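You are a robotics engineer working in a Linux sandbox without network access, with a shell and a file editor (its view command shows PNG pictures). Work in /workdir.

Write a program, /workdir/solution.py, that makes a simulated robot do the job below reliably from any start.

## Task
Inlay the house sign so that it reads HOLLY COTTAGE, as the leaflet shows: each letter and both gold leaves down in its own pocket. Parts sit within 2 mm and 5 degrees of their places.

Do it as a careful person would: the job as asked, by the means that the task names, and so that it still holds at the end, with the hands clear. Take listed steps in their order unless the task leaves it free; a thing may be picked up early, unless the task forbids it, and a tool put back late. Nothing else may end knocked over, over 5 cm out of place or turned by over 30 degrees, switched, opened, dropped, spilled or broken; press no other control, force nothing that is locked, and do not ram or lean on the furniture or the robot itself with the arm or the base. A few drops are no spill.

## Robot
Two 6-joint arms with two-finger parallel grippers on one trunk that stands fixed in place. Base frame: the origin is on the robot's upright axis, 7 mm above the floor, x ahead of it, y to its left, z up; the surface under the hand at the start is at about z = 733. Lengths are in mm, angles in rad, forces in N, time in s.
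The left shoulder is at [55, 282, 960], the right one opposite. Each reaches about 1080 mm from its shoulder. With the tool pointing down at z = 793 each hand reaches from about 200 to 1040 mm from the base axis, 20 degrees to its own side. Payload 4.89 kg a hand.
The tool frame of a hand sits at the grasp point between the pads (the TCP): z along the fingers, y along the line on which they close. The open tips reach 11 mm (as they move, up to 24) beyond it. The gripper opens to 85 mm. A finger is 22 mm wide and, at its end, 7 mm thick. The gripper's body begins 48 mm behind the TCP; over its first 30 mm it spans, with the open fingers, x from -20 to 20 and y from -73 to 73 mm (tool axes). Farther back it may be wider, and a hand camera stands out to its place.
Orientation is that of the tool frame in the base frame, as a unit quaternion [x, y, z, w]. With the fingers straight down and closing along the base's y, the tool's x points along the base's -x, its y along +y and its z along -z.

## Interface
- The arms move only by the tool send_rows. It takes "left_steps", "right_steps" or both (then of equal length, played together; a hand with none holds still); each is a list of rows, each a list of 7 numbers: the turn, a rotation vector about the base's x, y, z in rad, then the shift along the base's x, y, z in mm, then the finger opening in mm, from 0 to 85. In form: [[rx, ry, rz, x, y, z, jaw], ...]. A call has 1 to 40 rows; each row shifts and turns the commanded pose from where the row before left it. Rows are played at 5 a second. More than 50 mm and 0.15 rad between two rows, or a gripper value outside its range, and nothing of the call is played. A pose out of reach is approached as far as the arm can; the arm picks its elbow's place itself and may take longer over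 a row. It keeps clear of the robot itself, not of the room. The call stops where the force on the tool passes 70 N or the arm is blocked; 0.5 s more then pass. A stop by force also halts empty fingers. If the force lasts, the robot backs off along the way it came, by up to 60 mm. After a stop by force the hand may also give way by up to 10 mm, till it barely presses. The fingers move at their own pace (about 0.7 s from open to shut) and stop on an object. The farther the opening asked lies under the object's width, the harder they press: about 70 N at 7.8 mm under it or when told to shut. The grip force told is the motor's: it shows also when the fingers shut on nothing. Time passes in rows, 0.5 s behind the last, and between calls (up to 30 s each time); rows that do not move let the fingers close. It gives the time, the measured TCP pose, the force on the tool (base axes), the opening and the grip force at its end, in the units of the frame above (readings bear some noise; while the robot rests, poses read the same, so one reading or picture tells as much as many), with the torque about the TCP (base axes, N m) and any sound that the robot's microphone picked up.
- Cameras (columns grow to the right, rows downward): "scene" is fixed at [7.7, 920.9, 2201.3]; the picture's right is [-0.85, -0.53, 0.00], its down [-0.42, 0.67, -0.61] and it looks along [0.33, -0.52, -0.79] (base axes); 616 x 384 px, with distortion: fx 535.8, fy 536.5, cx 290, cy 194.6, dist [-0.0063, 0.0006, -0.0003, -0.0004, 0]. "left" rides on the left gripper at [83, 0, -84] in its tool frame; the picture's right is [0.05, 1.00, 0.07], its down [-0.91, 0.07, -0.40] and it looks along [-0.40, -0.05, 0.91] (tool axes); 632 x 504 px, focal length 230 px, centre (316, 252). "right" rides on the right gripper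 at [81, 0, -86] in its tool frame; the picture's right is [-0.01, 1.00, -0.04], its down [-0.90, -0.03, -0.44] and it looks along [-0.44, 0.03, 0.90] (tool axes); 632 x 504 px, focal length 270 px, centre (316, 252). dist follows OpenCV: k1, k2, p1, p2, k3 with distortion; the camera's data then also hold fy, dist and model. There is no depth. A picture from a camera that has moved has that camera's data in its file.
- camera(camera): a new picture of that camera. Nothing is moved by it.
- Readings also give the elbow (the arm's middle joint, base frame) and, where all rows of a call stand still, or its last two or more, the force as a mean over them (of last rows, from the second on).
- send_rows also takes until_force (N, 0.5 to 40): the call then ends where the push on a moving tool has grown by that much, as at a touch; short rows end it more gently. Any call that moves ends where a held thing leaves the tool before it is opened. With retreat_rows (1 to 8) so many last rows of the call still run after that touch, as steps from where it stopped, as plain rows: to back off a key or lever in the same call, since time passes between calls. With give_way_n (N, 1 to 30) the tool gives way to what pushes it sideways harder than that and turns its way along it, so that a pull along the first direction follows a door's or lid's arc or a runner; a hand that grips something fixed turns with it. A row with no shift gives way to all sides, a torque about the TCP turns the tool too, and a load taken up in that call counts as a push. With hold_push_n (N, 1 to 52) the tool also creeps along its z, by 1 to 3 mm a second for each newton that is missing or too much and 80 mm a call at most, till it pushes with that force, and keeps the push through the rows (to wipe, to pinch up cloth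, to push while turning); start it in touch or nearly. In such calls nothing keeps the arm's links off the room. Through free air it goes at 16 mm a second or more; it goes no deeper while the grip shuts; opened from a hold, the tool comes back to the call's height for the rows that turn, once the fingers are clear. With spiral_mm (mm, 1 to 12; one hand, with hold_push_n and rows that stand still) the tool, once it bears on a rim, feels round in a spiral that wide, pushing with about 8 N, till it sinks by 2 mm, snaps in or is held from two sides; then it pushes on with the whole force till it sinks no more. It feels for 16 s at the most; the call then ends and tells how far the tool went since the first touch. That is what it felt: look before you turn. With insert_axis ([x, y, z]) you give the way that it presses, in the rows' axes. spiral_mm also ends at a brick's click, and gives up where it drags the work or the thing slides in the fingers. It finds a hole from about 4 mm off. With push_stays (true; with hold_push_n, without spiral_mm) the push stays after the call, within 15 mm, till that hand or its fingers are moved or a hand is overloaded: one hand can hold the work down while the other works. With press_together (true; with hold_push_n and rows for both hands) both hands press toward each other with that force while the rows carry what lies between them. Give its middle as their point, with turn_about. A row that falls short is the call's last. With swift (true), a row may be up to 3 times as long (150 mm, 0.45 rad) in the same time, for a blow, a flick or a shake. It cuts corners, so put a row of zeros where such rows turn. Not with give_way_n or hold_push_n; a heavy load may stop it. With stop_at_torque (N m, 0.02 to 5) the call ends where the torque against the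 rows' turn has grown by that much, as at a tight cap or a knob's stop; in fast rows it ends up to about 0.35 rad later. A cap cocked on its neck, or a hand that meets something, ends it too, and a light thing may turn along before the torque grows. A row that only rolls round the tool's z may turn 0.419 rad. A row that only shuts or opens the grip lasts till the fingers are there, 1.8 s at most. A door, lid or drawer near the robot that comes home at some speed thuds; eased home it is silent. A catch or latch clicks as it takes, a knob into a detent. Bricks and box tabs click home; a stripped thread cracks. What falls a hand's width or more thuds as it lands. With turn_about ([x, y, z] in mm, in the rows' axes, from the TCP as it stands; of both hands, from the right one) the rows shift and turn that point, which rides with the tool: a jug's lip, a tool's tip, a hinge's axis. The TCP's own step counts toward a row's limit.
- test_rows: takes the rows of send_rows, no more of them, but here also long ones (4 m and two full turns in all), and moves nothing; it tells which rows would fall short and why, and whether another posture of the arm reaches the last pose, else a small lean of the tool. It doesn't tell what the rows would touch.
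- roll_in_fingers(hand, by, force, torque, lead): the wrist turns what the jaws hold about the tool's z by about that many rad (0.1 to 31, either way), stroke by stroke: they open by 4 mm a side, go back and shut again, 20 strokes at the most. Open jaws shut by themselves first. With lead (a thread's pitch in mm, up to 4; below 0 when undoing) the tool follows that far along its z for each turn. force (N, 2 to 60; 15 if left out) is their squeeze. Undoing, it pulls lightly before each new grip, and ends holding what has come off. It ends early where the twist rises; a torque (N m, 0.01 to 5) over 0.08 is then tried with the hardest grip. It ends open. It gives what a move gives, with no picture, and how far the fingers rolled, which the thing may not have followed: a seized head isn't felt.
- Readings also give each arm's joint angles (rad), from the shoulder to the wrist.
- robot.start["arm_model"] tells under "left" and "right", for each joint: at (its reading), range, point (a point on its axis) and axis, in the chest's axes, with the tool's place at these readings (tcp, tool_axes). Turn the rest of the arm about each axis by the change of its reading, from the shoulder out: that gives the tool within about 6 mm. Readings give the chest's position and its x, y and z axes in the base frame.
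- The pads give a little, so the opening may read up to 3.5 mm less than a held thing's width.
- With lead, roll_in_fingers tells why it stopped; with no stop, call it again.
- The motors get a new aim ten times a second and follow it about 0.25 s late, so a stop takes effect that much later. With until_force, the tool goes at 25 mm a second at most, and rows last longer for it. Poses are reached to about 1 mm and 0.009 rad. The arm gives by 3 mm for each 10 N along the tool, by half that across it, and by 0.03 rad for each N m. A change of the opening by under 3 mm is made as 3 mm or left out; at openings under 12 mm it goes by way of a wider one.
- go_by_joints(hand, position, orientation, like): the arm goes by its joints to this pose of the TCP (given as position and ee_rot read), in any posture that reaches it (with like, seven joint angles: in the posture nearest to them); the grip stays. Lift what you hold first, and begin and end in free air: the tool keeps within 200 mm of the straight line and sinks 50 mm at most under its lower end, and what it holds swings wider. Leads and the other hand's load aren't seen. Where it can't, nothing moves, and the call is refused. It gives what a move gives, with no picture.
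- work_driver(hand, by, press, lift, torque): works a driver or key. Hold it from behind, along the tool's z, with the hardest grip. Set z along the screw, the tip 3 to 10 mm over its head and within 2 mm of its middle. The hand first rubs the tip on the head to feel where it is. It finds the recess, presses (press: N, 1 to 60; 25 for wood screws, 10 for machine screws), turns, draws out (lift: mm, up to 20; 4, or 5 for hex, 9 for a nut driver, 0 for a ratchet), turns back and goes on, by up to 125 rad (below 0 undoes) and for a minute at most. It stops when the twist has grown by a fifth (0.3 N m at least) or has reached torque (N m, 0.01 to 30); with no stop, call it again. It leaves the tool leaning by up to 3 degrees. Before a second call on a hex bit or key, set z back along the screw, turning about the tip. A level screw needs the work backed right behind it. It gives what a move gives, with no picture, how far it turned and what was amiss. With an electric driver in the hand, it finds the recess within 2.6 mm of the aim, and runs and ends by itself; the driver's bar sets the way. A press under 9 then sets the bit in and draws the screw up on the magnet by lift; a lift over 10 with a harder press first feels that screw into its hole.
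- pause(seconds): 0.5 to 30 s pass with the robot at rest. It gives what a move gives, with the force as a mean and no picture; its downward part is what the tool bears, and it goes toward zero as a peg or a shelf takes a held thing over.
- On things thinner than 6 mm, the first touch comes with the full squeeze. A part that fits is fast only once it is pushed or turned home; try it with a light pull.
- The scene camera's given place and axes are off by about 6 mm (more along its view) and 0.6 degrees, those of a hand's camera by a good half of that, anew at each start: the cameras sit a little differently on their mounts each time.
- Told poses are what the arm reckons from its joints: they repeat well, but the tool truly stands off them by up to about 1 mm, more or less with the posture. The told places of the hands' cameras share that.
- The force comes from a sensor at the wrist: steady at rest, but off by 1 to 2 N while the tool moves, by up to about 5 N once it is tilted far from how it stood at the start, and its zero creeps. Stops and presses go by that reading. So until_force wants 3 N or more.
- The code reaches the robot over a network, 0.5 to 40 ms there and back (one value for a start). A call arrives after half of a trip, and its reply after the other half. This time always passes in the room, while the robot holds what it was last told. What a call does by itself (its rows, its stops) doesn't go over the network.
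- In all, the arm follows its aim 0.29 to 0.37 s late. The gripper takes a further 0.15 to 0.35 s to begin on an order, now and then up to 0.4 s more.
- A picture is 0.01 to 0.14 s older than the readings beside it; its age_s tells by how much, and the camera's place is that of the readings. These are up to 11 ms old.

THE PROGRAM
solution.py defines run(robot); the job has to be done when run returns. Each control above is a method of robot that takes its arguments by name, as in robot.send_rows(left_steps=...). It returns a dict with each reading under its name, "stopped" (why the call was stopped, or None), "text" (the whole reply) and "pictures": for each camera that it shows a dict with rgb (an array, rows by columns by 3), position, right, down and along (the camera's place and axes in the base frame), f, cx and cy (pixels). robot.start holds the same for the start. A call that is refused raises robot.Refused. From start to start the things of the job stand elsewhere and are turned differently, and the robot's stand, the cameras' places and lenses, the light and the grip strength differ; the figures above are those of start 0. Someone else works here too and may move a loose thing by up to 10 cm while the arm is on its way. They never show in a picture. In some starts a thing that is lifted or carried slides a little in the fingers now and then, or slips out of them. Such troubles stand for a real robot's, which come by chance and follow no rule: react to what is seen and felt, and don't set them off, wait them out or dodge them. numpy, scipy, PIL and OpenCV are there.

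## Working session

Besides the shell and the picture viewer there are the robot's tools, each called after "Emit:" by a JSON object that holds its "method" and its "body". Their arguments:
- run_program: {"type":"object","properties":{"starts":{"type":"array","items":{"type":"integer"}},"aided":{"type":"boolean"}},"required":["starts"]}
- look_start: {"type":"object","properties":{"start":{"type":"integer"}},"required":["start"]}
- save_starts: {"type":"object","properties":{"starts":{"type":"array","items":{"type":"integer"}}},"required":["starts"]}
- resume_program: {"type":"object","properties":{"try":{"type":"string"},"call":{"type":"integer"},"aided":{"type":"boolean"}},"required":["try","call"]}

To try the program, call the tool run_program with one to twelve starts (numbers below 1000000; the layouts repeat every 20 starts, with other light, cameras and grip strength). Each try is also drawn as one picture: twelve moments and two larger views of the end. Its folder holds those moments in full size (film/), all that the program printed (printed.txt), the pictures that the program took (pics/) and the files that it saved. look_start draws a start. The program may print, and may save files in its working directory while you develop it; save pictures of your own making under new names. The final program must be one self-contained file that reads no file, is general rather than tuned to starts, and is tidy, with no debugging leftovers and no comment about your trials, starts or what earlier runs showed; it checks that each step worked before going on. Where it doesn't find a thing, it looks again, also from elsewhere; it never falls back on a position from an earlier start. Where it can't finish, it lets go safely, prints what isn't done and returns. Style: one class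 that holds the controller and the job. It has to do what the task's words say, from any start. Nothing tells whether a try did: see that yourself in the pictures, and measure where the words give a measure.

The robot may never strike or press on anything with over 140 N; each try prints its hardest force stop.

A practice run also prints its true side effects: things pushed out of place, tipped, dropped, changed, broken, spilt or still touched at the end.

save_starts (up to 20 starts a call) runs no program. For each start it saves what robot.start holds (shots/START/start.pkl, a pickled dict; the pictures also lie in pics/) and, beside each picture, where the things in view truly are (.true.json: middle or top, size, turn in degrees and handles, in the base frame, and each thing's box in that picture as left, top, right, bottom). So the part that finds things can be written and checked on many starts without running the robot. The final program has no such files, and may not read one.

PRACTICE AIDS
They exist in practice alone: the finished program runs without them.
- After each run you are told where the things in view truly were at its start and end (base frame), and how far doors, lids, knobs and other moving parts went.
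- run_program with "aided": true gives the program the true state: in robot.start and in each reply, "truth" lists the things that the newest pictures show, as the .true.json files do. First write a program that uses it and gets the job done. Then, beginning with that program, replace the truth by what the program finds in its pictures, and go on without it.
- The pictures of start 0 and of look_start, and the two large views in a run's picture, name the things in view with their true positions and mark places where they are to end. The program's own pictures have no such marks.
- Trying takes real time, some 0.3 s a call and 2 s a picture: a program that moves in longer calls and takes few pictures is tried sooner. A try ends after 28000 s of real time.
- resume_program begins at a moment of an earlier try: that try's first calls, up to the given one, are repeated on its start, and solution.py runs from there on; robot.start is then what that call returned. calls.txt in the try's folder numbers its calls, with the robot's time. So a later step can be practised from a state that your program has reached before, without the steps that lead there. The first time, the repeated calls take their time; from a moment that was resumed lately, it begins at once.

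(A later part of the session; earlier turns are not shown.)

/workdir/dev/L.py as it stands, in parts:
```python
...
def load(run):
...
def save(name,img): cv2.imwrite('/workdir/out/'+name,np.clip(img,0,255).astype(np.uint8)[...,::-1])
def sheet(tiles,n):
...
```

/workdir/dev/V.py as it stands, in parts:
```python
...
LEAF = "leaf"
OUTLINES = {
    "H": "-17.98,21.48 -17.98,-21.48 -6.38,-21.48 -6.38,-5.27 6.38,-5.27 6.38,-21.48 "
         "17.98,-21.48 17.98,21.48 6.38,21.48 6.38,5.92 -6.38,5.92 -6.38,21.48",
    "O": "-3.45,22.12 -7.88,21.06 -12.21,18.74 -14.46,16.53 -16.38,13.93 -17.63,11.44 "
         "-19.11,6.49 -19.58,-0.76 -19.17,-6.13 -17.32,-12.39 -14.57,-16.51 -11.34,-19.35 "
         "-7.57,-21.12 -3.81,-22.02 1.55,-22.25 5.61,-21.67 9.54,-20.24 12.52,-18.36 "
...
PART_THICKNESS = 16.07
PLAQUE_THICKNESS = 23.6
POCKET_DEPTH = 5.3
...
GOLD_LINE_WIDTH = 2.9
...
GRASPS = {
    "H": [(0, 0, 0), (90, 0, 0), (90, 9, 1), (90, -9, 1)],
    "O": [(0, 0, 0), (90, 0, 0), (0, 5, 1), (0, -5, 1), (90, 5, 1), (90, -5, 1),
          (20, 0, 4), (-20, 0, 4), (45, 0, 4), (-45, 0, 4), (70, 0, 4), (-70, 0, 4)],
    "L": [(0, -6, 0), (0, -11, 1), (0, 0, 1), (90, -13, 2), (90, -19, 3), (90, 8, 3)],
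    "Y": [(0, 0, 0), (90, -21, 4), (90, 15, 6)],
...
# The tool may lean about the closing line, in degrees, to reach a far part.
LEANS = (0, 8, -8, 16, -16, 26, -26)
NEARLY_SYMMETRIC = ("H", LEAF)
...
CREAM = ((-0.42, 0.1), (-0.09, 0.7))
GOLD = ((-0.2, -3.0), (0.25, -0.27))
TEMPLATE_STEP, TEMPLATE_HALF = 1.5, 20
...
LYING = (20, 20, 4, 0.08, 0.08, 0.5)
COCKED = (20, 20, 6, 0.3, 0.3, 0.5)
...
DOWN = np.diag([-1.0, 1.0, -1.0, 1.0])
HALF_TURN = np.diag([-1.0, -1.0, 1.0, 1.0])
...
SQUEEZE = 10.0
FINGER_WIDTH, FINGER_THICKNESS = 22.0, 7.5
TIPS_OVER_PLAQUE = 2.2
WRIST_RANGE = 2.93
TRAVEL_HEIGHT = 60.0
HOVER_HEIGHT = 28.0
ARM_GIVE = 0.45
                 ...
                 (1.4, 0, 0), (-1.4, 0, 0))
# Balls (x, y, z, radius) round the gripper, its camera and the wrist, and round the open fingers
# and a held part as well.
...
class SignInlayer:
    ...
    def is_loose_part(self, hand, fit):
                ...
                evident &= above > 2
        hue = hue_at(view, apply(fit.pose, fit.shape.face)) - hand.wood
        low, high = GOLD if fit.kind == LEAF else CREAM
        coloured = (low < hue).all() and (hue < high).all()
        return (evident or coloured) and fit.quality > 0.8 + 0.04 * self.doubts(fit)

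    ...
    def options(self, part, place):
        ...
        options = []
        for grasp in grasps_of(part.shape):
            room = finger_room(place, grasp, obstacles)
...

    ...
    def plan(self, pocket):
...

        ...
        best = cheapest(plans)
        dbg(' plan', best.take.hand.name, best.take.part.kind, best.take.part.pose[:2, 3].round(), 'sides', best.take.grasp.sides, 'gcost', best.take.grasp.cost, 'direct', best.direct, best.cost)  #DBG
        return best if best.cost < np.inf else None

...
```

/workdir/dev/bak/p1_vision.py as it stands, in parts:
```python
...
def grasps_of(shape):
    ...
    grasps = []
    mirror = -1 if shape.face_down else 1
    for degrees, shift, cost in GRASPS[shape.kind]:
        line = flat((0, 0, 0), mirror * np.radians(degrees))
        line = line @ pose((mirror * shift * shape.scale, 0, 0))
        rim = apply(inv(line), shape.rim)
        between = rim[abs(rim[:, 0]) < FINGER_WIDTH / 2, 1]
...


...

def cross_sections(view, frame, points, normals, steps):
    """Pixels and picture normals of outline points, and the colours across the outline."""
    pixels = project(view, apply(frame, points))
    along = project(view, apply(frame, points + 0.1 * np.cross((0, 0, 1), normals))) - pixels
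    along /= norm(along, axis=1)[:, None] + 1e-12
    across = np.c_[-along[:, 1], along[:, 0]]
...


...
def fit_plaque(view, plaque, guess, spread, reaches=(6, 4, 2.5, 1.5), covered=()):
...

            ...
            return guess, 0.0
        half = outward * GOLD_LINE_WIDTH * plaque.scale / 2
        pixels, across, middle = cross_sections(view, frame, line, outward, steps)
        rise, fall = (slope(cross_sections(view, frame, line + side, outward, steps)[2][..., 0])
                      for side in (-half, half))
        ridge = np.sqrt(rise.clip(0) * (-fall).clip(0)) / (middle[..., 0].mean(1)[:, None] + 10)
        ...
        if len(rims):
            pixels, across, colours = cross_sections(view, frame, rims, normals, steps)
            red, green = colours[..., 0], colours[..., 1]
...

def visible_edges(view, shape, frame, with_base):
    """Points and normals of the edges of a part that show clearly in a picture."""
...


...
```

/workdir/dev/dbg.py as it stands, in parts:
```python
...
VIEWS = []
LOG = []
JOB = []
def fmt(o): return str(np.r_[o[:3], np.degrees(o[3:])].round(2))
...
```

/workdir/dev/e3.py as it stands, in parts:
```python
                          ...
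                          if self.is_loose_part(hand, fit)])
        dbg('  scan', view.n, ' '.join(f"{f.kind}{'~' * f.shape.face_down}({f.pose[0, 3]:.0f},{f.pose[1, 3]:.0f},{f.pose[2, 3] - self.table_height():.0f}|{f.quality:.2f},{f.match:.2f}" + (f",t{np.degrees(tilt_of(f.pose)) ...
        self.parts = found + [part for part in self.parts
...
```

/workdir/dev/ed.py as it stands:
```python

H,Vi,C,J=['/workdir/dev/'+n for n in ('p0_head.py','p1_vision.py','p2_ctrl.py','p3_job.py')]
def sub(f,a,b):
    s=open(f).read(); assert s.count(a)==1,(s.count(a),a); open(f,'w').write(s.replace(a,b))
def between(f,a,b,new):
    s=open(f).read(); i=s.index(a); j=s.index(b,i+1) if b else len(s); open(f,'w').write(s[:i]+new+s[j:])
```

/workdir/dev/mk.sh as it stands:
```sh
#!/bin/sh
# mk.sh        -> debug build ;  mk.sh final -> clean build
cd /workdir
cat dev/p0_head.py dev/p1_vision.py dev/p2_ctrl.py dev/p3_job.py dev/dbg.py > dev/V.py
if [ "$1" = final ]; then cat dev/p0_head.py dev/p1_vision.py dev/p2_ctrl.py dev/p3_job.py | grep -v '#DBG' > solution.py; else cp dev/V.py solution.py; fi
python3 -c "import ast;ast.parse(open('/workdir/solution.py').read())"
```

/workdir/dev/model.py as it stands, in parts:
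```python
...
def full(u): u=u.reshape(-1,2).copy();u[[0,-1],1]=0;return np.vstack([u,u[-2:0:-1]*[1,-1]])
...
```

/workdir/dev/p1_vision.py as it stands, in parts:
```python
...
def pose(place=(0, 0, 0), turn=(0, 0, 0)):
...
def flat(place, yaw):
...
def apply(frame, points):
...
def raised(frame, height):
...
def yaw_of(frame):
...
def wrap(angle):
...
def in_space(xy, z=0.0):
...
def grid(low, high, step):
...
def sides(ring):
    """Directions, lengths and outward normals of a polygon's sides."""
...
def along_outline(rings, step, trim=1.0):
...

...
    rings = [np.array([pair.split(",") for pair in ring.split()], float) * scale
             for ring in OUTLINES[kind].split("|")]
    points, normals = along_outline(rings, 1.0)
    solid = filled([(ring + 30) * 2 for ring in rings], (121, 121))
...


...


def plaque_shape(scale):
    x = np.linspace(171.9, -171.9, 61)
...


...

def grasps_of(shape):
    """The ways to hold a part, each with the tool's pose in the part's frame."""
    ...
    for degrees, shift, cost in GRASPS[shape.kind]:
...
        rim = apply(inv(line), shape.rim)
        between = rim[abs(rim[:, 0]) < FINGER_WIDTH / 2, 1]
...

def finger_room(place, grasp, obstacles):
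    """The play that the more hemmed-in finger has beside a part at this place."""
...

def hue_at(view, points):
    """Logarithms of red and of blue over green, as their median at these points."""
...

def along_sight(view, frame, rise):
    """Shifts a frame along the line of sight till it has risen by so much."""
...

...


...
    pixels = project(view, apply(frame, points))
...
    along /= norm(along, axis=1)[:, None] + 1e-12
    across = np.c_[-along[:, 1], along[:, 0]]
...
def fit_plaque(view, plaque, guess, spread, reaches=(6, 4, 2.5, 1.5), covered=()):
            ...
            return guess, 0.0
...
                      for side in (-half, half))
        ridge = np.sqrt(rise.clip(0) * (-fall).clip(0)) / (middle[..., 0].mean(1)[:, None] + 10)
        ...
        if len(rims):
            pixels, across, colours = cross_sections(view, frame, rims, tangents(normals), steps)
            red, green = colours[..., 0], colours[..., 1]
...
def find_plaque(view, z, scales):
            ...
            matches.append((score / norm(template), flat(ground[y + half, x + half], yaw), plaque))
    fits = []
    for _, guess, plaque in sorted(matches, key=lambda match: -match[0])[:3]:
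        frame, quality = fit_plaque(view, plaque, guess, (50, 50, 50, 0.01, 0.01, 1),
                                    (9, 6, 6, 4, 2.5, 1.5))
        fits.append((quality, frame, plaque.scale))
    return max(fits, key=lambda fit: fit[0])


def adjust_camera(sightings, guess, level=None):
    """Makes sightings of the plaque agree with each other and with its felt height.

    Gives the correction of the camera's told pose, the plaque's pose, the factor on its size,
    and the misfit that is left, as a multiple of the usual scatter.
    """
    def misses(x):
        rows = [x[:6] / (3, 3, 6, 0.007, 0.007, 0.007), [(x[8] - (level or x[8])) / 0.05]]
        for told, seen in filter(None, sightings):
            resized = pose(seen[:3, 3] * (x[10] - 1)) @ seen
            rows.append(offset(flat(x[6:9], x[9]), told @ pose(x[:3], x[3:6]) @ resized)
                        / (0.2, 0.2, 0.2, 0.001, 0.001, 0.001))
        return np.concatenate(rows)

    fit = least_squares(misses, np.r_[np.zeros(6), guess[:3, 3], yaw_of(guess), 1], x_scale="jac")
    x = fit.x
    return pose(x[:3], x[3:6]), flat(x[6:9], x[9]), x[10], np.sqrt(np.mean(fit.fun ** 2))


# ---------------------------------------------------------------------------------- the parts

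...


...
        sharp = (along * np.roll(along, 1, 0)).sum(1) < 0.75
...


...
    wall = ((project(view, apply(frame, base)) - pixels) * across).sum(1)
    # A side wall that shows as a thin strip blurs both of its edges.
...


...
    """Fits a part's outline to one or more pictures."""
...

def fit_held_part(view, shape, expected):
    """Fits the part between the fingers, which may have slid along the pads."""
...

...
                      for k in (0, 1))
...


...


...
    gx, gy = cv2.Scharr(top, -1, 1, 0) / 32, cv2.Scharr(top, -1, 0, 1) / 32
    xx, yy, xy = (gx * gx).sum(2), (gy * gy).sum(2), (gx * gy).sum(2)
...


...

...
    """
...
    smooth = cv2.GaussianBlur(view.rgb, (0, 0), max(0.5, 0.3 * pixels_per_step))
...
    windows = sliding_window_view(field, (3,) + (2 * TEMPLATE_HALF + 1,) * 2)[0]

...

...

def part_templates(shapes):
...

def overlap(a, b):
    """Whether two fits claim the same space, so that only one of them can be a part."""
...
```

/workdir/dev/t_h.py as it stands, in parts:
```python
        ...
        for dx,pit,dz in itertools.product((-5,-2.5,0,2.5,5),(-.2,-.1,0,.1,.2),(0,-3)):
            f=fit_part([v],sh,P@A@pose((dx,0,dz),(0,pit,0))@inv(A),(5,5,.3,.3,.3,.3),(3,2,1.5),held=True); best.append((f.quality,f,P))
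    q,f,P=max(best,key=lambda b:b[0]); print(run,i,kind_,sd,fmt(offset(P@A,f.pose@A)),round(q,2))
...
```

```bash
cd /workdir/dev && cat > e4.py <<'E'
from ed import *
between(Vi,'def part_shape(','def plaque_shape(','''def part_shape(kind, scale):
    rings = [np.array([pair.split(",") for pair in ring.split()], float) * scale
             for ring in OUTLINES[kind].split("|")]
    points, normals = along_outline(rings, 1.0)
    solid = filled([(ring + 30) * 2 for ring in rings], (121, 121))
    face, area = (grid((-30, -30), (30, 30), 1.5)[mask[::3, ::3] > 0]
                  for mask in (cv2.erode(solid, np.ones((11, 11))), solid))
    thickness = PART_THICKNESS * scale
    return SimpleNamespace(kind=kind, scale=scale, thickness=thickness, rings=rings, solid=solid,
                           points=points, normals=normals, rim=along_outline(rings[:1], 0.5, 0)[0],
                           face=in_space(face),
                           body=np.vstack([in_space(area, z) for z in np.linspace(0, -thickness, 9)]))


def covers(shape, points):
    """Which points of a two-dimensional array lie within a part's outline."""
    return sample(shape.solid, (points[..., :2] + 30) * 2) > 0


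''')
sub(Vi,'''    mirror = -1 if shape.face_down else 1
''','')
sub(Vi,'''        line = flat((0, 0, 0), mirror * np.radians(degrees))
        line = line @ pose((mirror * shift * shape.scale, 0, 0))
''','''        line = flat((0, 0, 0), np.radians(degrees)) @ pose((shift * shape.scale, 0, 0))
''')
sub(C,"{'~' * f.shape.face_down}","")
sub(Vi,'''def cross_sections(view, frame, points, normals, steps):
    """Pixels and picture normals of outline points, and the colours across the outline."""
    pixels = project(view, apply(frame, points))
    along = project(view, apply(frame, points + 0.1 * np.cross((0, 0, 1), normals))) - pixels
''','''def tangents(normals):
    return np.cross((0, 0, 1), normals)


def cross_sections(view, frame, points, directions, steps):
    """Pixels and picture normals of points on edges, and the colours across the edges."""
    pixels = project(view, apply(frame, points))
    along = project(view, apply(frame, points + 0.1 * directions)) - pixels
''')
sub(Vi,'''        half = outward * GOLD_LINE_WIDTH * plaque.scale / 2
        pixels, across, middle = cross_sections(view, frame, line, outward, steps)
        rise, fall = (slope(cross_sections(view, frame, line + side, outward, steps)[2][..., 0])
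''','''        half, along = outward * GOLD_LINE_WIDTH * plaque.scale / 2, tangents(outward)
        pixels, across, middle = cross_sections(view, frame, line, along, steps)
        rise, fall = (slope(cross_sections(view, frame, line + side, along, steps)[2][..., 0])
''')
sub(Vi,'cross_sections(view, frame, rims, normals, steps)','cross_sections(view, frame, rims, tangents(normals), steps)')
between(Vi,'def visible_edges(','def fit_held_part(','''def unhidden(shape, eye, points):
    """Which points on a part's surface the part itself doesn't hide from an eye in its frame."""
    rays = (eye - points) / norm(eye - points, axis=1)[:, None]
    passed = points + rays * np.arange(2.5, 50, 2.5)[:, None, None]
    between_faces = abs(passed[..., 2] + shape.thickness / 2) < shape.thickness / 2
    return ~(covers(shape, passed) & between_faces).any(0)


def all_edges(shape, eye):
    """Points and directions of all edges of a part that show from an eye in its frame."""
    points = [shape.points, shape.points - (0, 0, shape.thickness)]
    directions = [tangents(shape.normals)] * 2
    for ring in shape.rings:
        along, _, outward = sides(ring)
        facing = ((eye[:2] - ring) * outward).sum(1) > 0
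        sharp = (along * np.roll(along, 1, 0)).sum(1) < 0.75
        corners = ring[sharp | (facing != np.roll(facing, 1))]
        for z in np.arange(1, shape.thickness - 1):
            points.append(in_space(corners, -z))
            directions.append(in_space(0 * corners, 1.0))
    points, directions = np.vstack(points), np.vstack(directions)
    showing = unhidden(shape, eye, points)
    return points[showing], directions[showing]


def clear_edges(view, shape, frame, state):
    """Points and directions of the edges to go by for a part that is lying, held or tumbled."""
    eye = apply(inv(frame), view.pose[:3, 3])
    if state == "tumbled":
        return all_edges(shape, eye)
    top, base, along = shape.points, shape.points - (0, 0, shape.thickness), tangents(shape.normals)
    pixels, across, _ = cross_sections(view, frame, top, along, np.zeros(1))
    wall = ((project(view, apply(frame, base)) - pixels) * across).sum(1)
    # A side wall that shows as a thin strip blurs both of its edges.
    clear = (wall < 0.3) | (wall > 3.5)
    low = (wall > 3.5) & (state == "held" and unhidden(shape, eye, base))
    return np.vstack([top[clear], base[low]]), np.vstack([along[clear], along[low]])


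def fit_part(views, shape, guess, spread, reaches=(4, 3, 2, 1.5), state="lying"):
    """Fits a part's outline to one or more pictures."""
    frame = guess
    for reach in reaches:
        steps = np.arange(-reach - 3, reach + 3.1, 0.5)
        sightings = []
        for view in views:
            points, directions = clear_edges(view, shape, frame, state)
            pixels, across, colours = cross_sections(view, frame, points, directions, steps)
            keep = in_sight(view, apply(frame, points)) | (state == "held")
            bright = colours.mean(2).max(1)[:, None] + 10
            place, weight = nearest_peaks(norm(slope(colours), axis=2) / bright, steps, reach, 0.1)
            edges = pixels + across * place[:, None]
            sightings.append((view, points[keep], edges[keep], across[keep], weight[keep]))
        frame, miss = align(frame, sightings, guess, spread, 0.35 * reach,
                            swell=1e-3 if state == "tumbled" else 0.15)
    weight = np.concatenate([s[4] for s in sightings])
    found = np.exp(-0.5 * (miss / 0.5) ** 2) * np.minimum(1, weight / 0.35)
    quality = found.sum() / max(len(found), 0.5 * len(views) * len(shape.points))
    return SimpleNamespace(kind=shape.kind, shape=shape, pose=frame, quality=quality, views=views,
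                           examiner=None)


''')
s=open(Vi).read().replace('held=True','"held"'); open(Vi,'w').write(s)
between(Vi,'def part_templates(','    fits = []\n    for peak in sorted','''def splat(places, values):
    """Spreads values at places, given in mm, over a template."""
    at = places[:, :2] / TEMPLATE_STEP + TEMPLATE_HALF
    columns, lines = (np.clip(1 - abs(at[:, k, None] - np.arange(2 * TEMPLATE_HALF + 1)), 0, 1)
                      for k in (0, 1))
    return (lines.T * values) @ columns


def edge_template(points, directions, blank):
    """A pattern that asks for edges at some points and for none at others."""
    angle = 2 * np.arctan2(directions[:, 1], directions[:, 0])
    layers = [splat(points, -np.cos(angle)), splat(points, -np.sin(angle)), splat(blank, -0.5)]
    return (np.ravel(layers) / len(points)).astype(np.float32)


def edge_field(colours):
    """Direction, as cosine and sine of twice the angle, and presence of edges in a picture."""
    top = np.log(colours + 25)
    gx, gy = cv2.Scharr(top, -1, 1, 0) / 32, cv2.Scharr(top, -1, 0, 1) / 32
    xx, yy, xy = (gx * gx).sum(2), (gy * gy).sum(2), (gx * gy).sum(2)
    return np.stack([xx - yy, 2 * xy, xx + yy]) / (xx + yy + 0.05 ** 2)


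def template_matches(view, surface, patterns, least, most):
    """Compares patterns with a picture that is laid on a grid of points.

    Gives, for each of the best places, the score of each pattern and the point where it is reached.
    """
    pixels_per_step = TEMPLATE_STEP * view.f / (view.pose[2, 3] - surface[..., 2].mean())
    smooth = cv2.GaussianBlur(view.rgb, (0, 0), max(0.5, 0.3 * pixels_per_step))
    visible = in_sight(view, surface)
    field = edge_field(sample(smooth, project(view, surface))) * visible
    middle = (len(surface) - 1) / 2
    inner = norm(np.indices(visible.shape) - middle, axis=0) < middle - TEMPLATE_HALF - 1
    cells = np.argwhere(visible & inner & (cv2.blur(field[2], (25, 25)) > 0.12))
    windows = sliding_window_view(field, (3,) + (2 * TEMPLATE_HALF + 1,) * 2)[0]

    def scores_at(chunk):
        patches = windows[chunk[:, 0] - TEMPLATE_HALF, chunk[:, 1] - TEMPLATE_HALF]
        return patches.reshape(len(chunk), -1) @ patterns.T

    best = np.zeros(visible.shape, np.float32)
    for first in range(0, len(cells), 2000):
        chunk = cells[first:first + 2000]
        best[chunk[:, 0], chunk[:, 1]] = scores_at(chunk).max(1)
    peaks = np.argwhere((best == maximum_filter(best, 7)) & (best > least))
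    for peak in sorted(peaks, key=lambda cell: -best[tuple(cell)])[:most]:
        near = cells[abs(cells - peak).max(1) <= 3]
        scores = scores_at(near)
        yield scores.max(0), surface[tuple(near[scores.argmax(0)].T)]


def part_templates(shapes):
    """Edge patterns of all shapes lying flat at all turns, as rows of one matrix."""
    rows, labels = [], []
    for shape in shapes:
        for yaw in np.radians(np.arange(0, 180 if shape.kind == "O" else 360, 7.5)):
            rows.append(edge_template(*(apply(flat((0, 0, 0), yaw), vectors) for vectors in
                                        (shape.points, tangents(shape.normals), shape.face))))
            labels.append((shape, yaw))
    return np.array(rows), labels


def find_parts(view, templates, centre, radius):
    """Fits of all that looks like a flat part within a radius of a point and about as high."""
    patterns, labels = templates
    extent = radius + TEMPLATE_HALF * TEMPLATE_STEP
    ground = in_space(grid(centre[:2] - extent, centre[:2] + extent, TEMPLATE_STEP), centre[2])
    reach = 1.5 + TEMPLATE_STEP * view.f // (view.pose[2, 3] - centre[2])
''')
between(Vi,'    fits = []\n    for peak in sorted','def overlap(','''    fits = []
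    for scores, places in template_matches(view, ground, patterns, 0.3, 70):
        tried = []
        for index in np.argsort(-scores)[:12]:
            shape, yaw = labels[index]
            if scores[index] < max(0.3, 0.8 * scores.max()) or len(tried) == 4:
                break
            if any(shape is other and abs(wrap(yaw - turn)) < 0.5 for other, turn in tried):
                continue
            tried.append((shape, yaw))
            fit = fit_part([view], shape, flat(places[index], yaw), LYING, (reach, 2, 1.5, 1.5))
            fit.match = scores[index]
            fits.append(fit)
    return [fit for fit in fits if fit.quality > 0.8]


def attitude_templates(shape):
    """Edge patterns of a part seen from above in all attitudes, and the attitudes."""
    rows, attitudes = [], []
    for polar in np.radians(np.arange(0, 181, 15)):
        for azimuth in np.linspace(0, 2 * np.pi, 1 + int(25 * np.sin(polar)), endpoint=False):
            tipped = (pose(turn=polar * flat((0, 0, 0), azimuth)[:3, 0])
                      @ pose((0, 0, shape.thickness / 2)))
            points, directions = all_edges(shape, apply(inv(tipped), (0, 0, 220)))
            for yaw in np.radians(np.arange(0, 360, 10)):
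                attitude = flat((0, 0, 0), yaw) @ tipped
                rows.append(edge_template(apply(attitude, points),
                                          directions @ attitude[:3, :3].T, points[:0]))
                attitudes.append(attitude)
    return np.array(rows), attitudes


def edge_support(view, field, shape, frame, shifts):
    """How well a picture bears out a part's edges at each of these shifts of its pose."""
    points, directions = all_edges(shape, apply(inv(frame), view.pose[:3, 3]))
    x, y = cross_sections(view, frame, points, directions, np.zeros(1))[1].T
    seen = sample(field, project(view, apply(frame, points) + shifts[:, None]))
    return (seen[..., 0] * (x * x - y * y) + seen[..., 1] * 2 * x * y).mean(1)


def find_tumbled(views, shape, centre, radius, possible):
    """The best fits of a part in any attitude near a point; the first picture is from above."""
    patterns, attitudes = attitude_templates(shape)
    eye = views[0].pose[:3, 3]
    height = eye[2] - centre[2]
    extent = radius + TEMPLATE_HALF * TEMPLATE_STEP
    # On a stereographic grid each part shows as it does to a camera that is aimed straight at it.
    chart = grid((-extent, -extent), (extent, extent), TEMPLATE_STEP) / (2.04 * height)
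    ground = in_space(eye[:2] + 2 * height * chart / (1 - (chart ** 2).sum(-1))[..., None], centre[2])
    fields = [np.dstack(edge_field(cv2.GaussianBlur(view.rgb, (0, 0), 1.0))) for view in views[1:]]
    guesses = []
    for scores, places in template_matches(views[0], ground, patterns, 0.2, 150):
        for index in np.argsort(-scores)[:12]:
            ray = (eye - places[index]) / height
            facing = Rotation.align_vectors([ray], [(0, 0, 1)])[0].as_rotvec()
            frame = pose(places[index], facing) @ attitudes[index]
            shifts = np.arange(-28, 28.1, 2)[:, None] * ray
            shifts = shifts[possible(apply(frame, shape.body[::20]) + shifts[:, None])]
            if len(shifts):
                support = sum(edge_support(view, field, shape, frame, shifts)
                              for view, field in zip(views[1:], fields))
                guesses.append((scores[index] + support.max(),
                                pose(shifts[support.argmax()]) @ frame))
    fits = [fit_part(views, shape, guess, COCKED, (5, 4, 3, 2, 1.5), "tumbled")
            for _, guess in sorted(guesses, key=lambda guess: -guess[0])[:40]]
    fits = [fit for fit in fits if possible(apply(fit.pose, shape.body[None, ::20]))]
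    return sorted(fits, key=lambda fit: -fit.quality)


def relief(centre, floor, slabs, parts):
    """Height of the scene near a point, as a function of a two-dimensional array of points."""
    half = 250
    corner = centre[:2] - half
    heights = np.full((2 * half, 2 * half), floor, np.float32)
    for ring, top in slabs:
        heights[filled([ring - corner], heights.shape) > 0] = max(top, floor)
    for part in parts:
        body = apply(part.pose, part.shape.body)
        x, y = np.clip(np.round(body[:, :2] - corner), 0, 2 * half - 1).astype(int).T
        np.maximum.at(heights, (y, x), body[:, 2])
    heights = cv2.dilate(heights, np.ones((3, 3)))
    return lambda points: sample(heights, points[..., :2] - corner)


''')
E
python3 e4.py && sh mk.sh && cat > t_tb.py <<'E'
from L import *
import time
def hunt(R,ids,kind,parts=(),show=3,radius=120):
    vs=[R.view(i) for i in ids]; P=vs[0].plaque_pose; pl=plaque_shape(R.scale); sh=part_shape(kind,R.scale); tz=P[2,3]-PLAQUE_THICKNESS*R.scale
    inl=[SimpleNamespace(shape=p.shape,pose=raised(P@p.pose,(PART_THICKNESS-POCKET_DEPTH)*R.scale)) for p,f in zip(pl.pockets,vs[0].filled) if f]
    c=np.r_[vs[0].pose[:2,3],tz+32]
    h=relief(c,tz,[(apply(P,in_space(pl.rim))[:,:2],P[2,3])],inl)
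    t=time.time(); F=find_tumbled(vs,sh,c,radius,lambda p:(p[...,2]<h(p)-6).mean(1)<.1); print('time',time.time()-t,len(F))
    for f in F[:12]: print('  ',f.quality.round(2),(apply(f.pose,(0,0,-8))-(0,0,tz)).round(1),f.pose[:3,2],f.pose[:3,1])
    tiles=[]
    for v in vs:
        f=F[0]; c=project(v,f.pose[:3,3]).round().astype(int); k=3
        img=cv2.resize(cv2.getRectSubPix(v.rgb.astype(np.uint8),(121,121),(float(c[0]),float(c[1]))),None,fx=k,fy=k,interpolation=cv2.INTER_CUBIC)
        for p in (project(v,apply(f.pose,clear_edges(v,sh,f.pose,'tumbled')[0]))-c+60.5)*k-.5: cv2.circle(img,tuple(p.round().astype(int).tolist()),1,(255,0,0),-1)
        tiles.append(img)
    return F,tiles
if __name__=='__main__':
    R=load(sys.argv[1]); F,tiles=hunt(R,[int(a) for a in sys.argv[3:]],sys.argv[2]); save('a.png',sheet(tiles,4))
E
python3 t_tb.py 012_start39 A 56 57 58
```

```text
time 10.286812782287598 34
   0.55 [629.8 204.1  30.9] [-0.02 -0.84 -0.54] [ 0.98  0.1  -0.2 ]
   0.48 [736.7 110.1  46.3] [-0.57  0.81 -0.15] [-0.82 -0.58 -0.02]
   0.47 [735.2 108.3  43.2] [ 0.57 -0.81  0.15] [-0.81 -0.58 -0.1 ]
   0.47 [741.  113.9  50.3] [-0.57  0.81 -0.15] [0.27 0.36 0.89]
   0.46 [741.1 113.5  47.8] [-0.57  0.81 -0.15] [-0.71 -0.58 -0.4 ]
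   0.46 [734.4 109.9  53.2] [-0.57  0.81 -0.15] [-0.68 -0.36  0.64]
   0.45 [738.6 111.6  48.1] [ 0.57 -0.81  0.15] [-0.76 -0.59 -0.26]
   0.44 [739.2 112.5  49.3] [-0.57  0.81 -0.15] [-0.82 -0.55  0.15]
   0.44 [741.2 114.2  52.1] [ 0.57 -0.81  0.15] [0.54 0.51 0.67]
   0.44 [735.5 109.5  48.7] [ 0.57 -0.81  0.15] [-0.75 -0.43  0.51]
   0.43 [735.5 109.2  47.2] [ 0.57 -0.81  0.15] [0.74 0.58 0.33]
   0.42 [735.2 109.2  47. ] [-0.57  0.81 -0.15] [0.76 0.59 0.27]
```

View /workdir/out/a.png

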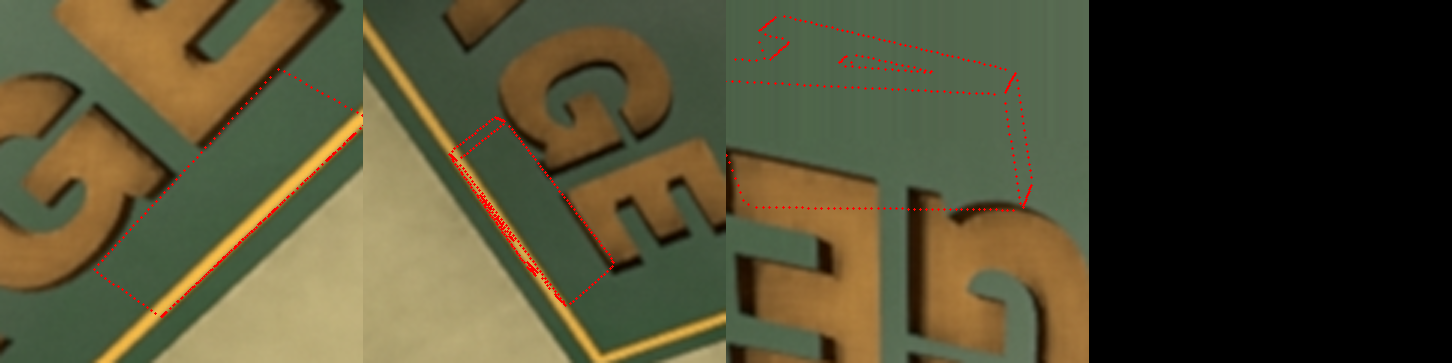

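```bash
cd /workdir/dev && cat > e5.py <<'E'
from ed import *
between(Vi,'def grasps_of(','def finger_room(','''def laid_down(shape, tool, tilt):
    """Pose of a held part on a table at the origin, with its face tilted by so much from up."""
    hanging = DOWN @ inv(tool)
    axis = np.cross(hanging[:3, 2], (0, 0, 1))
    turn = (np.arctan2(norm(axis), hanging[2, 2]) - tilt) * axis / (norm(axis) + 1e-9)
    attitude = pose(turn=turn) @ hanging
    body = apply(attitude, shape.body)
    return pose(-np.r_[body[:, :2].mean(0), body[:, 2].min()]) @ attitude


def both_ways(shape, tips, stance, width, cost, tilt):
    """A grasp with the camera on either side; stance leads from the fingertips up the fingers."""
    tools = [tips @ stance @ pose((0, 0, tip_length(width))) @ way
             for way in (DOWN, DOWN @ HALF_TURN)]
    rest = laid_down(shape, tools[0], tilt)
    return [SimpleNamespace(tool=tool, tips=tips, width=width, cost=cost, rest=rest)
            for tool in tools]


def rim_grasps(shape, depth, leans, from_back=False):
    """The ways to hold a part by its rim, each with the tool's pose in the part's frame."""
    grasps = []
    for degrees, shift, cost in GRASPS[shape.kind]:
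        line = flat((0, 0, 0), np.radians(degrees)) @ pose((shift * shape.scale, 0, 0))
        if from_back:
            line = line @ pose((0, 0, -shape.thickness), (0, np.pi, 0))
        rim = apply(inv(line), shape.rim)
        between = rim[abs(rim[:, 0]) < FINGER_WIDTH / 2, 1]
        width = np.ptp(between)
        tips = line @ pose((0, between.min() + width / 2, -depth))
        for lean in np.radians(leans):
            corner = FINGER_WIDTH / 2 * np.sin(lean)
            stance = pose((-corner, 0, abs(corner)), (0, lean, 0))
            if not from_back:
                grasps += both_ways(shape, tips, stance, width, cost + 18 * abs(lean), 0)
            elif abs(lean) > np.pi / 4:
                grasps += both_ways(shape, tips, stance, width, cost + 20, np.pi / 2)
            else:
                grasps += both_ways(shape, tips, stance, width, cost + 70, np.pi)
    return grasps


def face_grasps(shape):
    """The ways to hold a part by its two faces, from where it can be tipped over face up."""
    grasps = []
    for angle in np.radians(np.arange(0, 360, 15)):
        line = flat((0, 0, -shape.thickness / 2), angle) @ pose(turn=(np.pi / 2, 0, 0))
        across, _, up = apply(inv(line), shape.body).T
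        level = max(up.max() - 14, up.min() + 17)
        shifts = np.arange(-20, 21)
        share = (abs(across[up > level, None] - shifts) < FINGER_WIDTH / 2 - 2).sum(0) / len(up)
        best = np.argmax(share - 0.001 * abs(shifts - across.mean()))
        grasps += both_ways(shape, line @ pose((shifts[best], 0, level)), np.eye(4),
                            shape.thickness, 4 + 1 / (share[best] + 0.01), np.pi / 4)
    return grasps


def inlaying_grasps(shape):
    """Grasps that leave the lower part free to go into the pocket."""
    return rim_grasps(shape, shape.thickness - POCKET_DEPTH * shape.scale - TIPS_OVER_PLAQUE, LEANS)


def righting_grasps(shape):
    """Grasps for a part in any attitude: a part on its face is first stood on its edge."""
    half, deep = shape.thickness / 2, shape.thickness - 3.5
    return (rim_grasps(shape, half, LEANS) + face_grasps(shape)
            + rim_grasps(shape, deep, (55, -55), True) + rim_grasps(shape, half, (0, 25, -25), True))


def finger_points(jaw):
    """Points on the fingers and their links at this opening, in the tool's frame."""
    return np.array([(x, side * (jaw / 2 + out), tip_length(jaw) - back)
                     for x in np.linspace(-1, 1, 7) * FINGER_WIDTH / 2
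                     for side in (1, -1) for back, out in FINGER_PROFILE])


''')
between(Vi,'def hue_at(','def along_sight(','''def hues(colours):
    """Logarithms of red and of blue over green."""
    colours = np.log(colours + 3)
    return colours[..., ::2] - colours[..., 1:2]


def hue_at(view, points):
    return np.median(hues(sample(view.rgb, project(view, points)[None])[0]), 0)


def suits(kind, hue):
    """Whether hues, counted from that of the wood in the pockets, are those of such a part."""
    low, high = GOLD if kind == LEAF else CREAM
    return ((low < hue) & (hue < high)).all(-1)


''')
between(Vi,'def edge_support(','def relief(','''def evidence(view, kind, wood):
    """For each pixel, the direction of an edge there and whether it has the part's colour."""
    smooth = cv2.GaussianBlur(view.rgb, (0, 0), 1.0)
    return np.dstack([*edge_field(smooth)[:2], suits(kind, hues(smooth) - wood)])


def support(view, shape, frame, shifts):
    """How well a picture bears out a part's edges, and its colour, at these shifts of its pose."""
    points, directions = all_edges(shape, apply(inv(frame), view.pose[:3, 3]))
    x, y = cross_sections(view, frame, points, directions, np.zeros(1))[1].T
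    edges, inside = (sample(view.evidence, project(view, apply(frame, group) + shifts[:, None]))
                     for group in (points, shape.body[::19]))
    seen = in_sight(view, frame[:3, 3] + shifts)
    return seen * np.stack([(edges[..., 0] * (x * x - y * y) + edges[..., 1] * 2 * x * y).mean(1),
                            inside[..., 2].mean(1) - 1])


def attitude_guesses(view, others, shape, templates, centre, radius, possible):
    """Poses that one picture suggests near a point, rated and set at a distance by the others."""
    def facing(direction, start):
        return pose(turn=Rotation.align_vectors([direction], [start[:3, 2]])[0].as_rotvec()) @ start

    patterns, attitudes = templates
    eye = view.pose[:3, 3]
    axes = facing(eye - centre, np.eye(4))
    extent = radius + TEMPLATE_HALF * TEMPLATE_STEP
    # On a stereographic grid each part shows as it does to a camera that is aimed straight at it.
    chart = grid((-extent, -extent), (extent, extent), TEMPLATE_STEP) / norm(eye - centre)
    rays = apply(axes, np.dstack([chart, (chart ** 2).sum(-1) / 4 - 1]))
    ground = eye + rays * (centre[2] - eye[2]) / np.minimum(rays[..., 2:], -0.05)
    for scores, places in template_matches(view, ground, patterns, 0.2, 150):
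        for index in np.argsort(-scores)[:12]:
            ray = (eye - places[index]) / (eye[2] - centre[2])
            frame = pose(places[index]) @ facing(ray, axes) @ attitudes[index]
            shifts = np.arange(-28, 28.1, 2)[:, None] * ray
            shifts = shifts[possible(apply(frame, shape.body[::19]) + shifts[:, None])]
            if len(shifts):
                rating = sum(support(other, shape, frame, shifts) for other in [view, *others])
                rating = (1, 0.6) @ rating
                yield rating.max(), pose(shifts[rating.argmax()]) @ frame


def find_tumbled(views, shape, centre, radius, wood, possible):
    """The best fit of a part in any attitude near a point; the first picture is from above."""
    def best_fits(sources, place, within):
        guesses = [guess for view in sources for guess in attitude_guesses(
            view, [other for other in views if other is not view], shape, templates, place, within,
            possible)]
        for _, guess in sorted(guesses, key=lambda guess: -guess[0])[:30]:
            fit = fit_part(views, shape, guess, COCKED, (5, 4, 3, 2, 1.5), "tumbled")
            if possible(apply(fit.pose, shape.body[None, ::19])):
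                fit.quality += 0.5 * np.mean([support(view, shape, fit.pose, np.zeros((1, 3)))[1]
                                              for view in views])
                yield fit

    templates = attitude_templates(shape)
    for view in views:
        view.evidence = evidence(view, shape.kind, wood)
    fits, places = list(best_fits(views[:1], centre, radius)), []
    for fit in sorted(fits, key=lambda fit: -fit.quality):
        place = middle_of(fit)
        if len(places) < 3 and all(norm(place - other) > 25 for other in places):
            places.append(place)
            fits += best_fits(views[1:], place, 18)
    FITS[:] = sorted(fits, key=lambda fit: -fit.quality)  #DBG
    return max(fits, key=lambda fit: fit.quality, default=None)


def middle_of(part):
    return apply(part.pose, (0, 0, -part.shape.thickness / 2))


''')
s=open('dbg.py').read()
if 'FITS' not in s: open('dbg.py','w').write(s.replace('LOG = []','LOG = []\nFITS = []'))
sub(Vi,'''                           examiner=None)''','''                           examiner=None, tumbled=state == "tumbled")''')
sub(C,'''                               examiner=None)''','''                               examiner=None, tumbled=False)''')
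sub(C,'''        hue = hue_at(view, apply(fit.pose, fit.shape.face)) - hand.wood
        low, high = GOLD if fit.kind == LEAF else CREAM
        coloured = (low < hue).all() and (hue < high).all()
''','''        coloured = suits(fit.kind, hue_at(view, apply(fit.pose, fit.shape.face)) - hand.wood)
''')
sub(J,'grasps_of(part.shape)','inlaying_grasps(part.shape)')
sub(J,"'sides', best.take.grasp.sides,","'sides', round(np.degrees(yaw_of(best.take.grasp.tips))), 'rest', round(np.degrees(np.arccos(best.take.grasp.rest[2, 2].clip(-1, 1)))),")
sub(H,'LEANS = (0, 8, -8, 16, -16, 26, -26)','LEANS = (0, 8, -8, 16, -16, 26, -26, 35, -35)')
sub(H,'''FINGER_WIDTH, FINGER_THICKNESS = 22.0, 7.5
''','''FINGER_WIDTH, FINGER_THICKNESS = 22.0, 7.5
# Points on a finger: how far behind its tip and how far outside its pad.
FINGER_PROFILE = ((0, 0), (0, 4), (0, 7.5), (8, 0), (8, 7.5), (16, 0), (16, 7.5), (24, 0), (24, 16),
                  (30, 12), (30, 28), (40, 32), (62, 42), (85, 52))
''')
between(H,'# Balls (x, y',None,'''# Balls (x, y, z, radius) round the gripper's body, its camera and the wrist, and round the open
# fingers and a held part as well.
BODY_BALLS = np.array([(0, 0, -120, 48), (83, 0, -95, 38), (0, 0, -240, 65)])
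HAND_BALLS = np.vstack([BODY_BALLS, [(0, 55, -45, 24), (0, -55, -45, 24), (0, 45, 5, 14),
                                     (0, -45, 5, 14), (0, 0, 20, 28)]])
''')
E
python3 e5.py && sh mk.sh && python3 - <<'E'
s=open('t_tb.py').read()
s=s.replace("F=find_tumbled(vs,sh,c,radius,lambda","find_tumbled(vs,sh,c,radius,R.wood[vs[0].hand],lambda").replace("print('time'","F=list(FITS); print('time'")
open('t_tb.py','w').write(s)
E
python3 t_tb.py 012_start39 A 56 57 58
```

```text
time 14.740013837814331 90
   0.56 [737.8 113.4  45. ] [ 0.65 -0.76 -0.02] [-0.75 -0.64 -0.19]
   0.52 [744.8 115.7  49.1] [ 0.56 -0.81  0.17] [0.44 0.46 0.77]
   0.5 [739.6 111.2  44.5] [ 0.56 -0.81  0.17] [-0.79 -0.58 -0.18]
   0.5 [741.4 113.5  50. ] [ 0.56 -0.81  0.17] [0.28 0.37 0.88]
   0.49 [744.6 116.3  51.7] [-0.56  0.81 -0.17] [0.43 0.46 0.78]
   0.49 [744.6 116.3  51.7] [-0.56  0.81 -0.17] [0.43 0.46 0.78]
   0.49 [742.7 117.9  52. ] [ 0.65 -0.76  0.  ] [0.48 0.41 0.78]
   0.49 [742.7 117.9  51.8] [-0.65  0.76  0.  ] [0.48 0.41 0.78]
   0.48 [744.6 115.7  49.6] [ 0.55 -0.81  0.17] [0.33 0.4  0.86]
   0.48 [739.  112.1  49. ] [ 0.58 -0.8   0.15] [-0.74 -0.59 -0.31]
   0.48 [739.  112.1  49. ] [ 0.58 -0.8   0.15] [-0.74 -0.59 -0.31]
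   0.47 [739.5 112.3  47.8] [-0.57  0.81 -0.15] [-0.82 -0.57  0.04]
```

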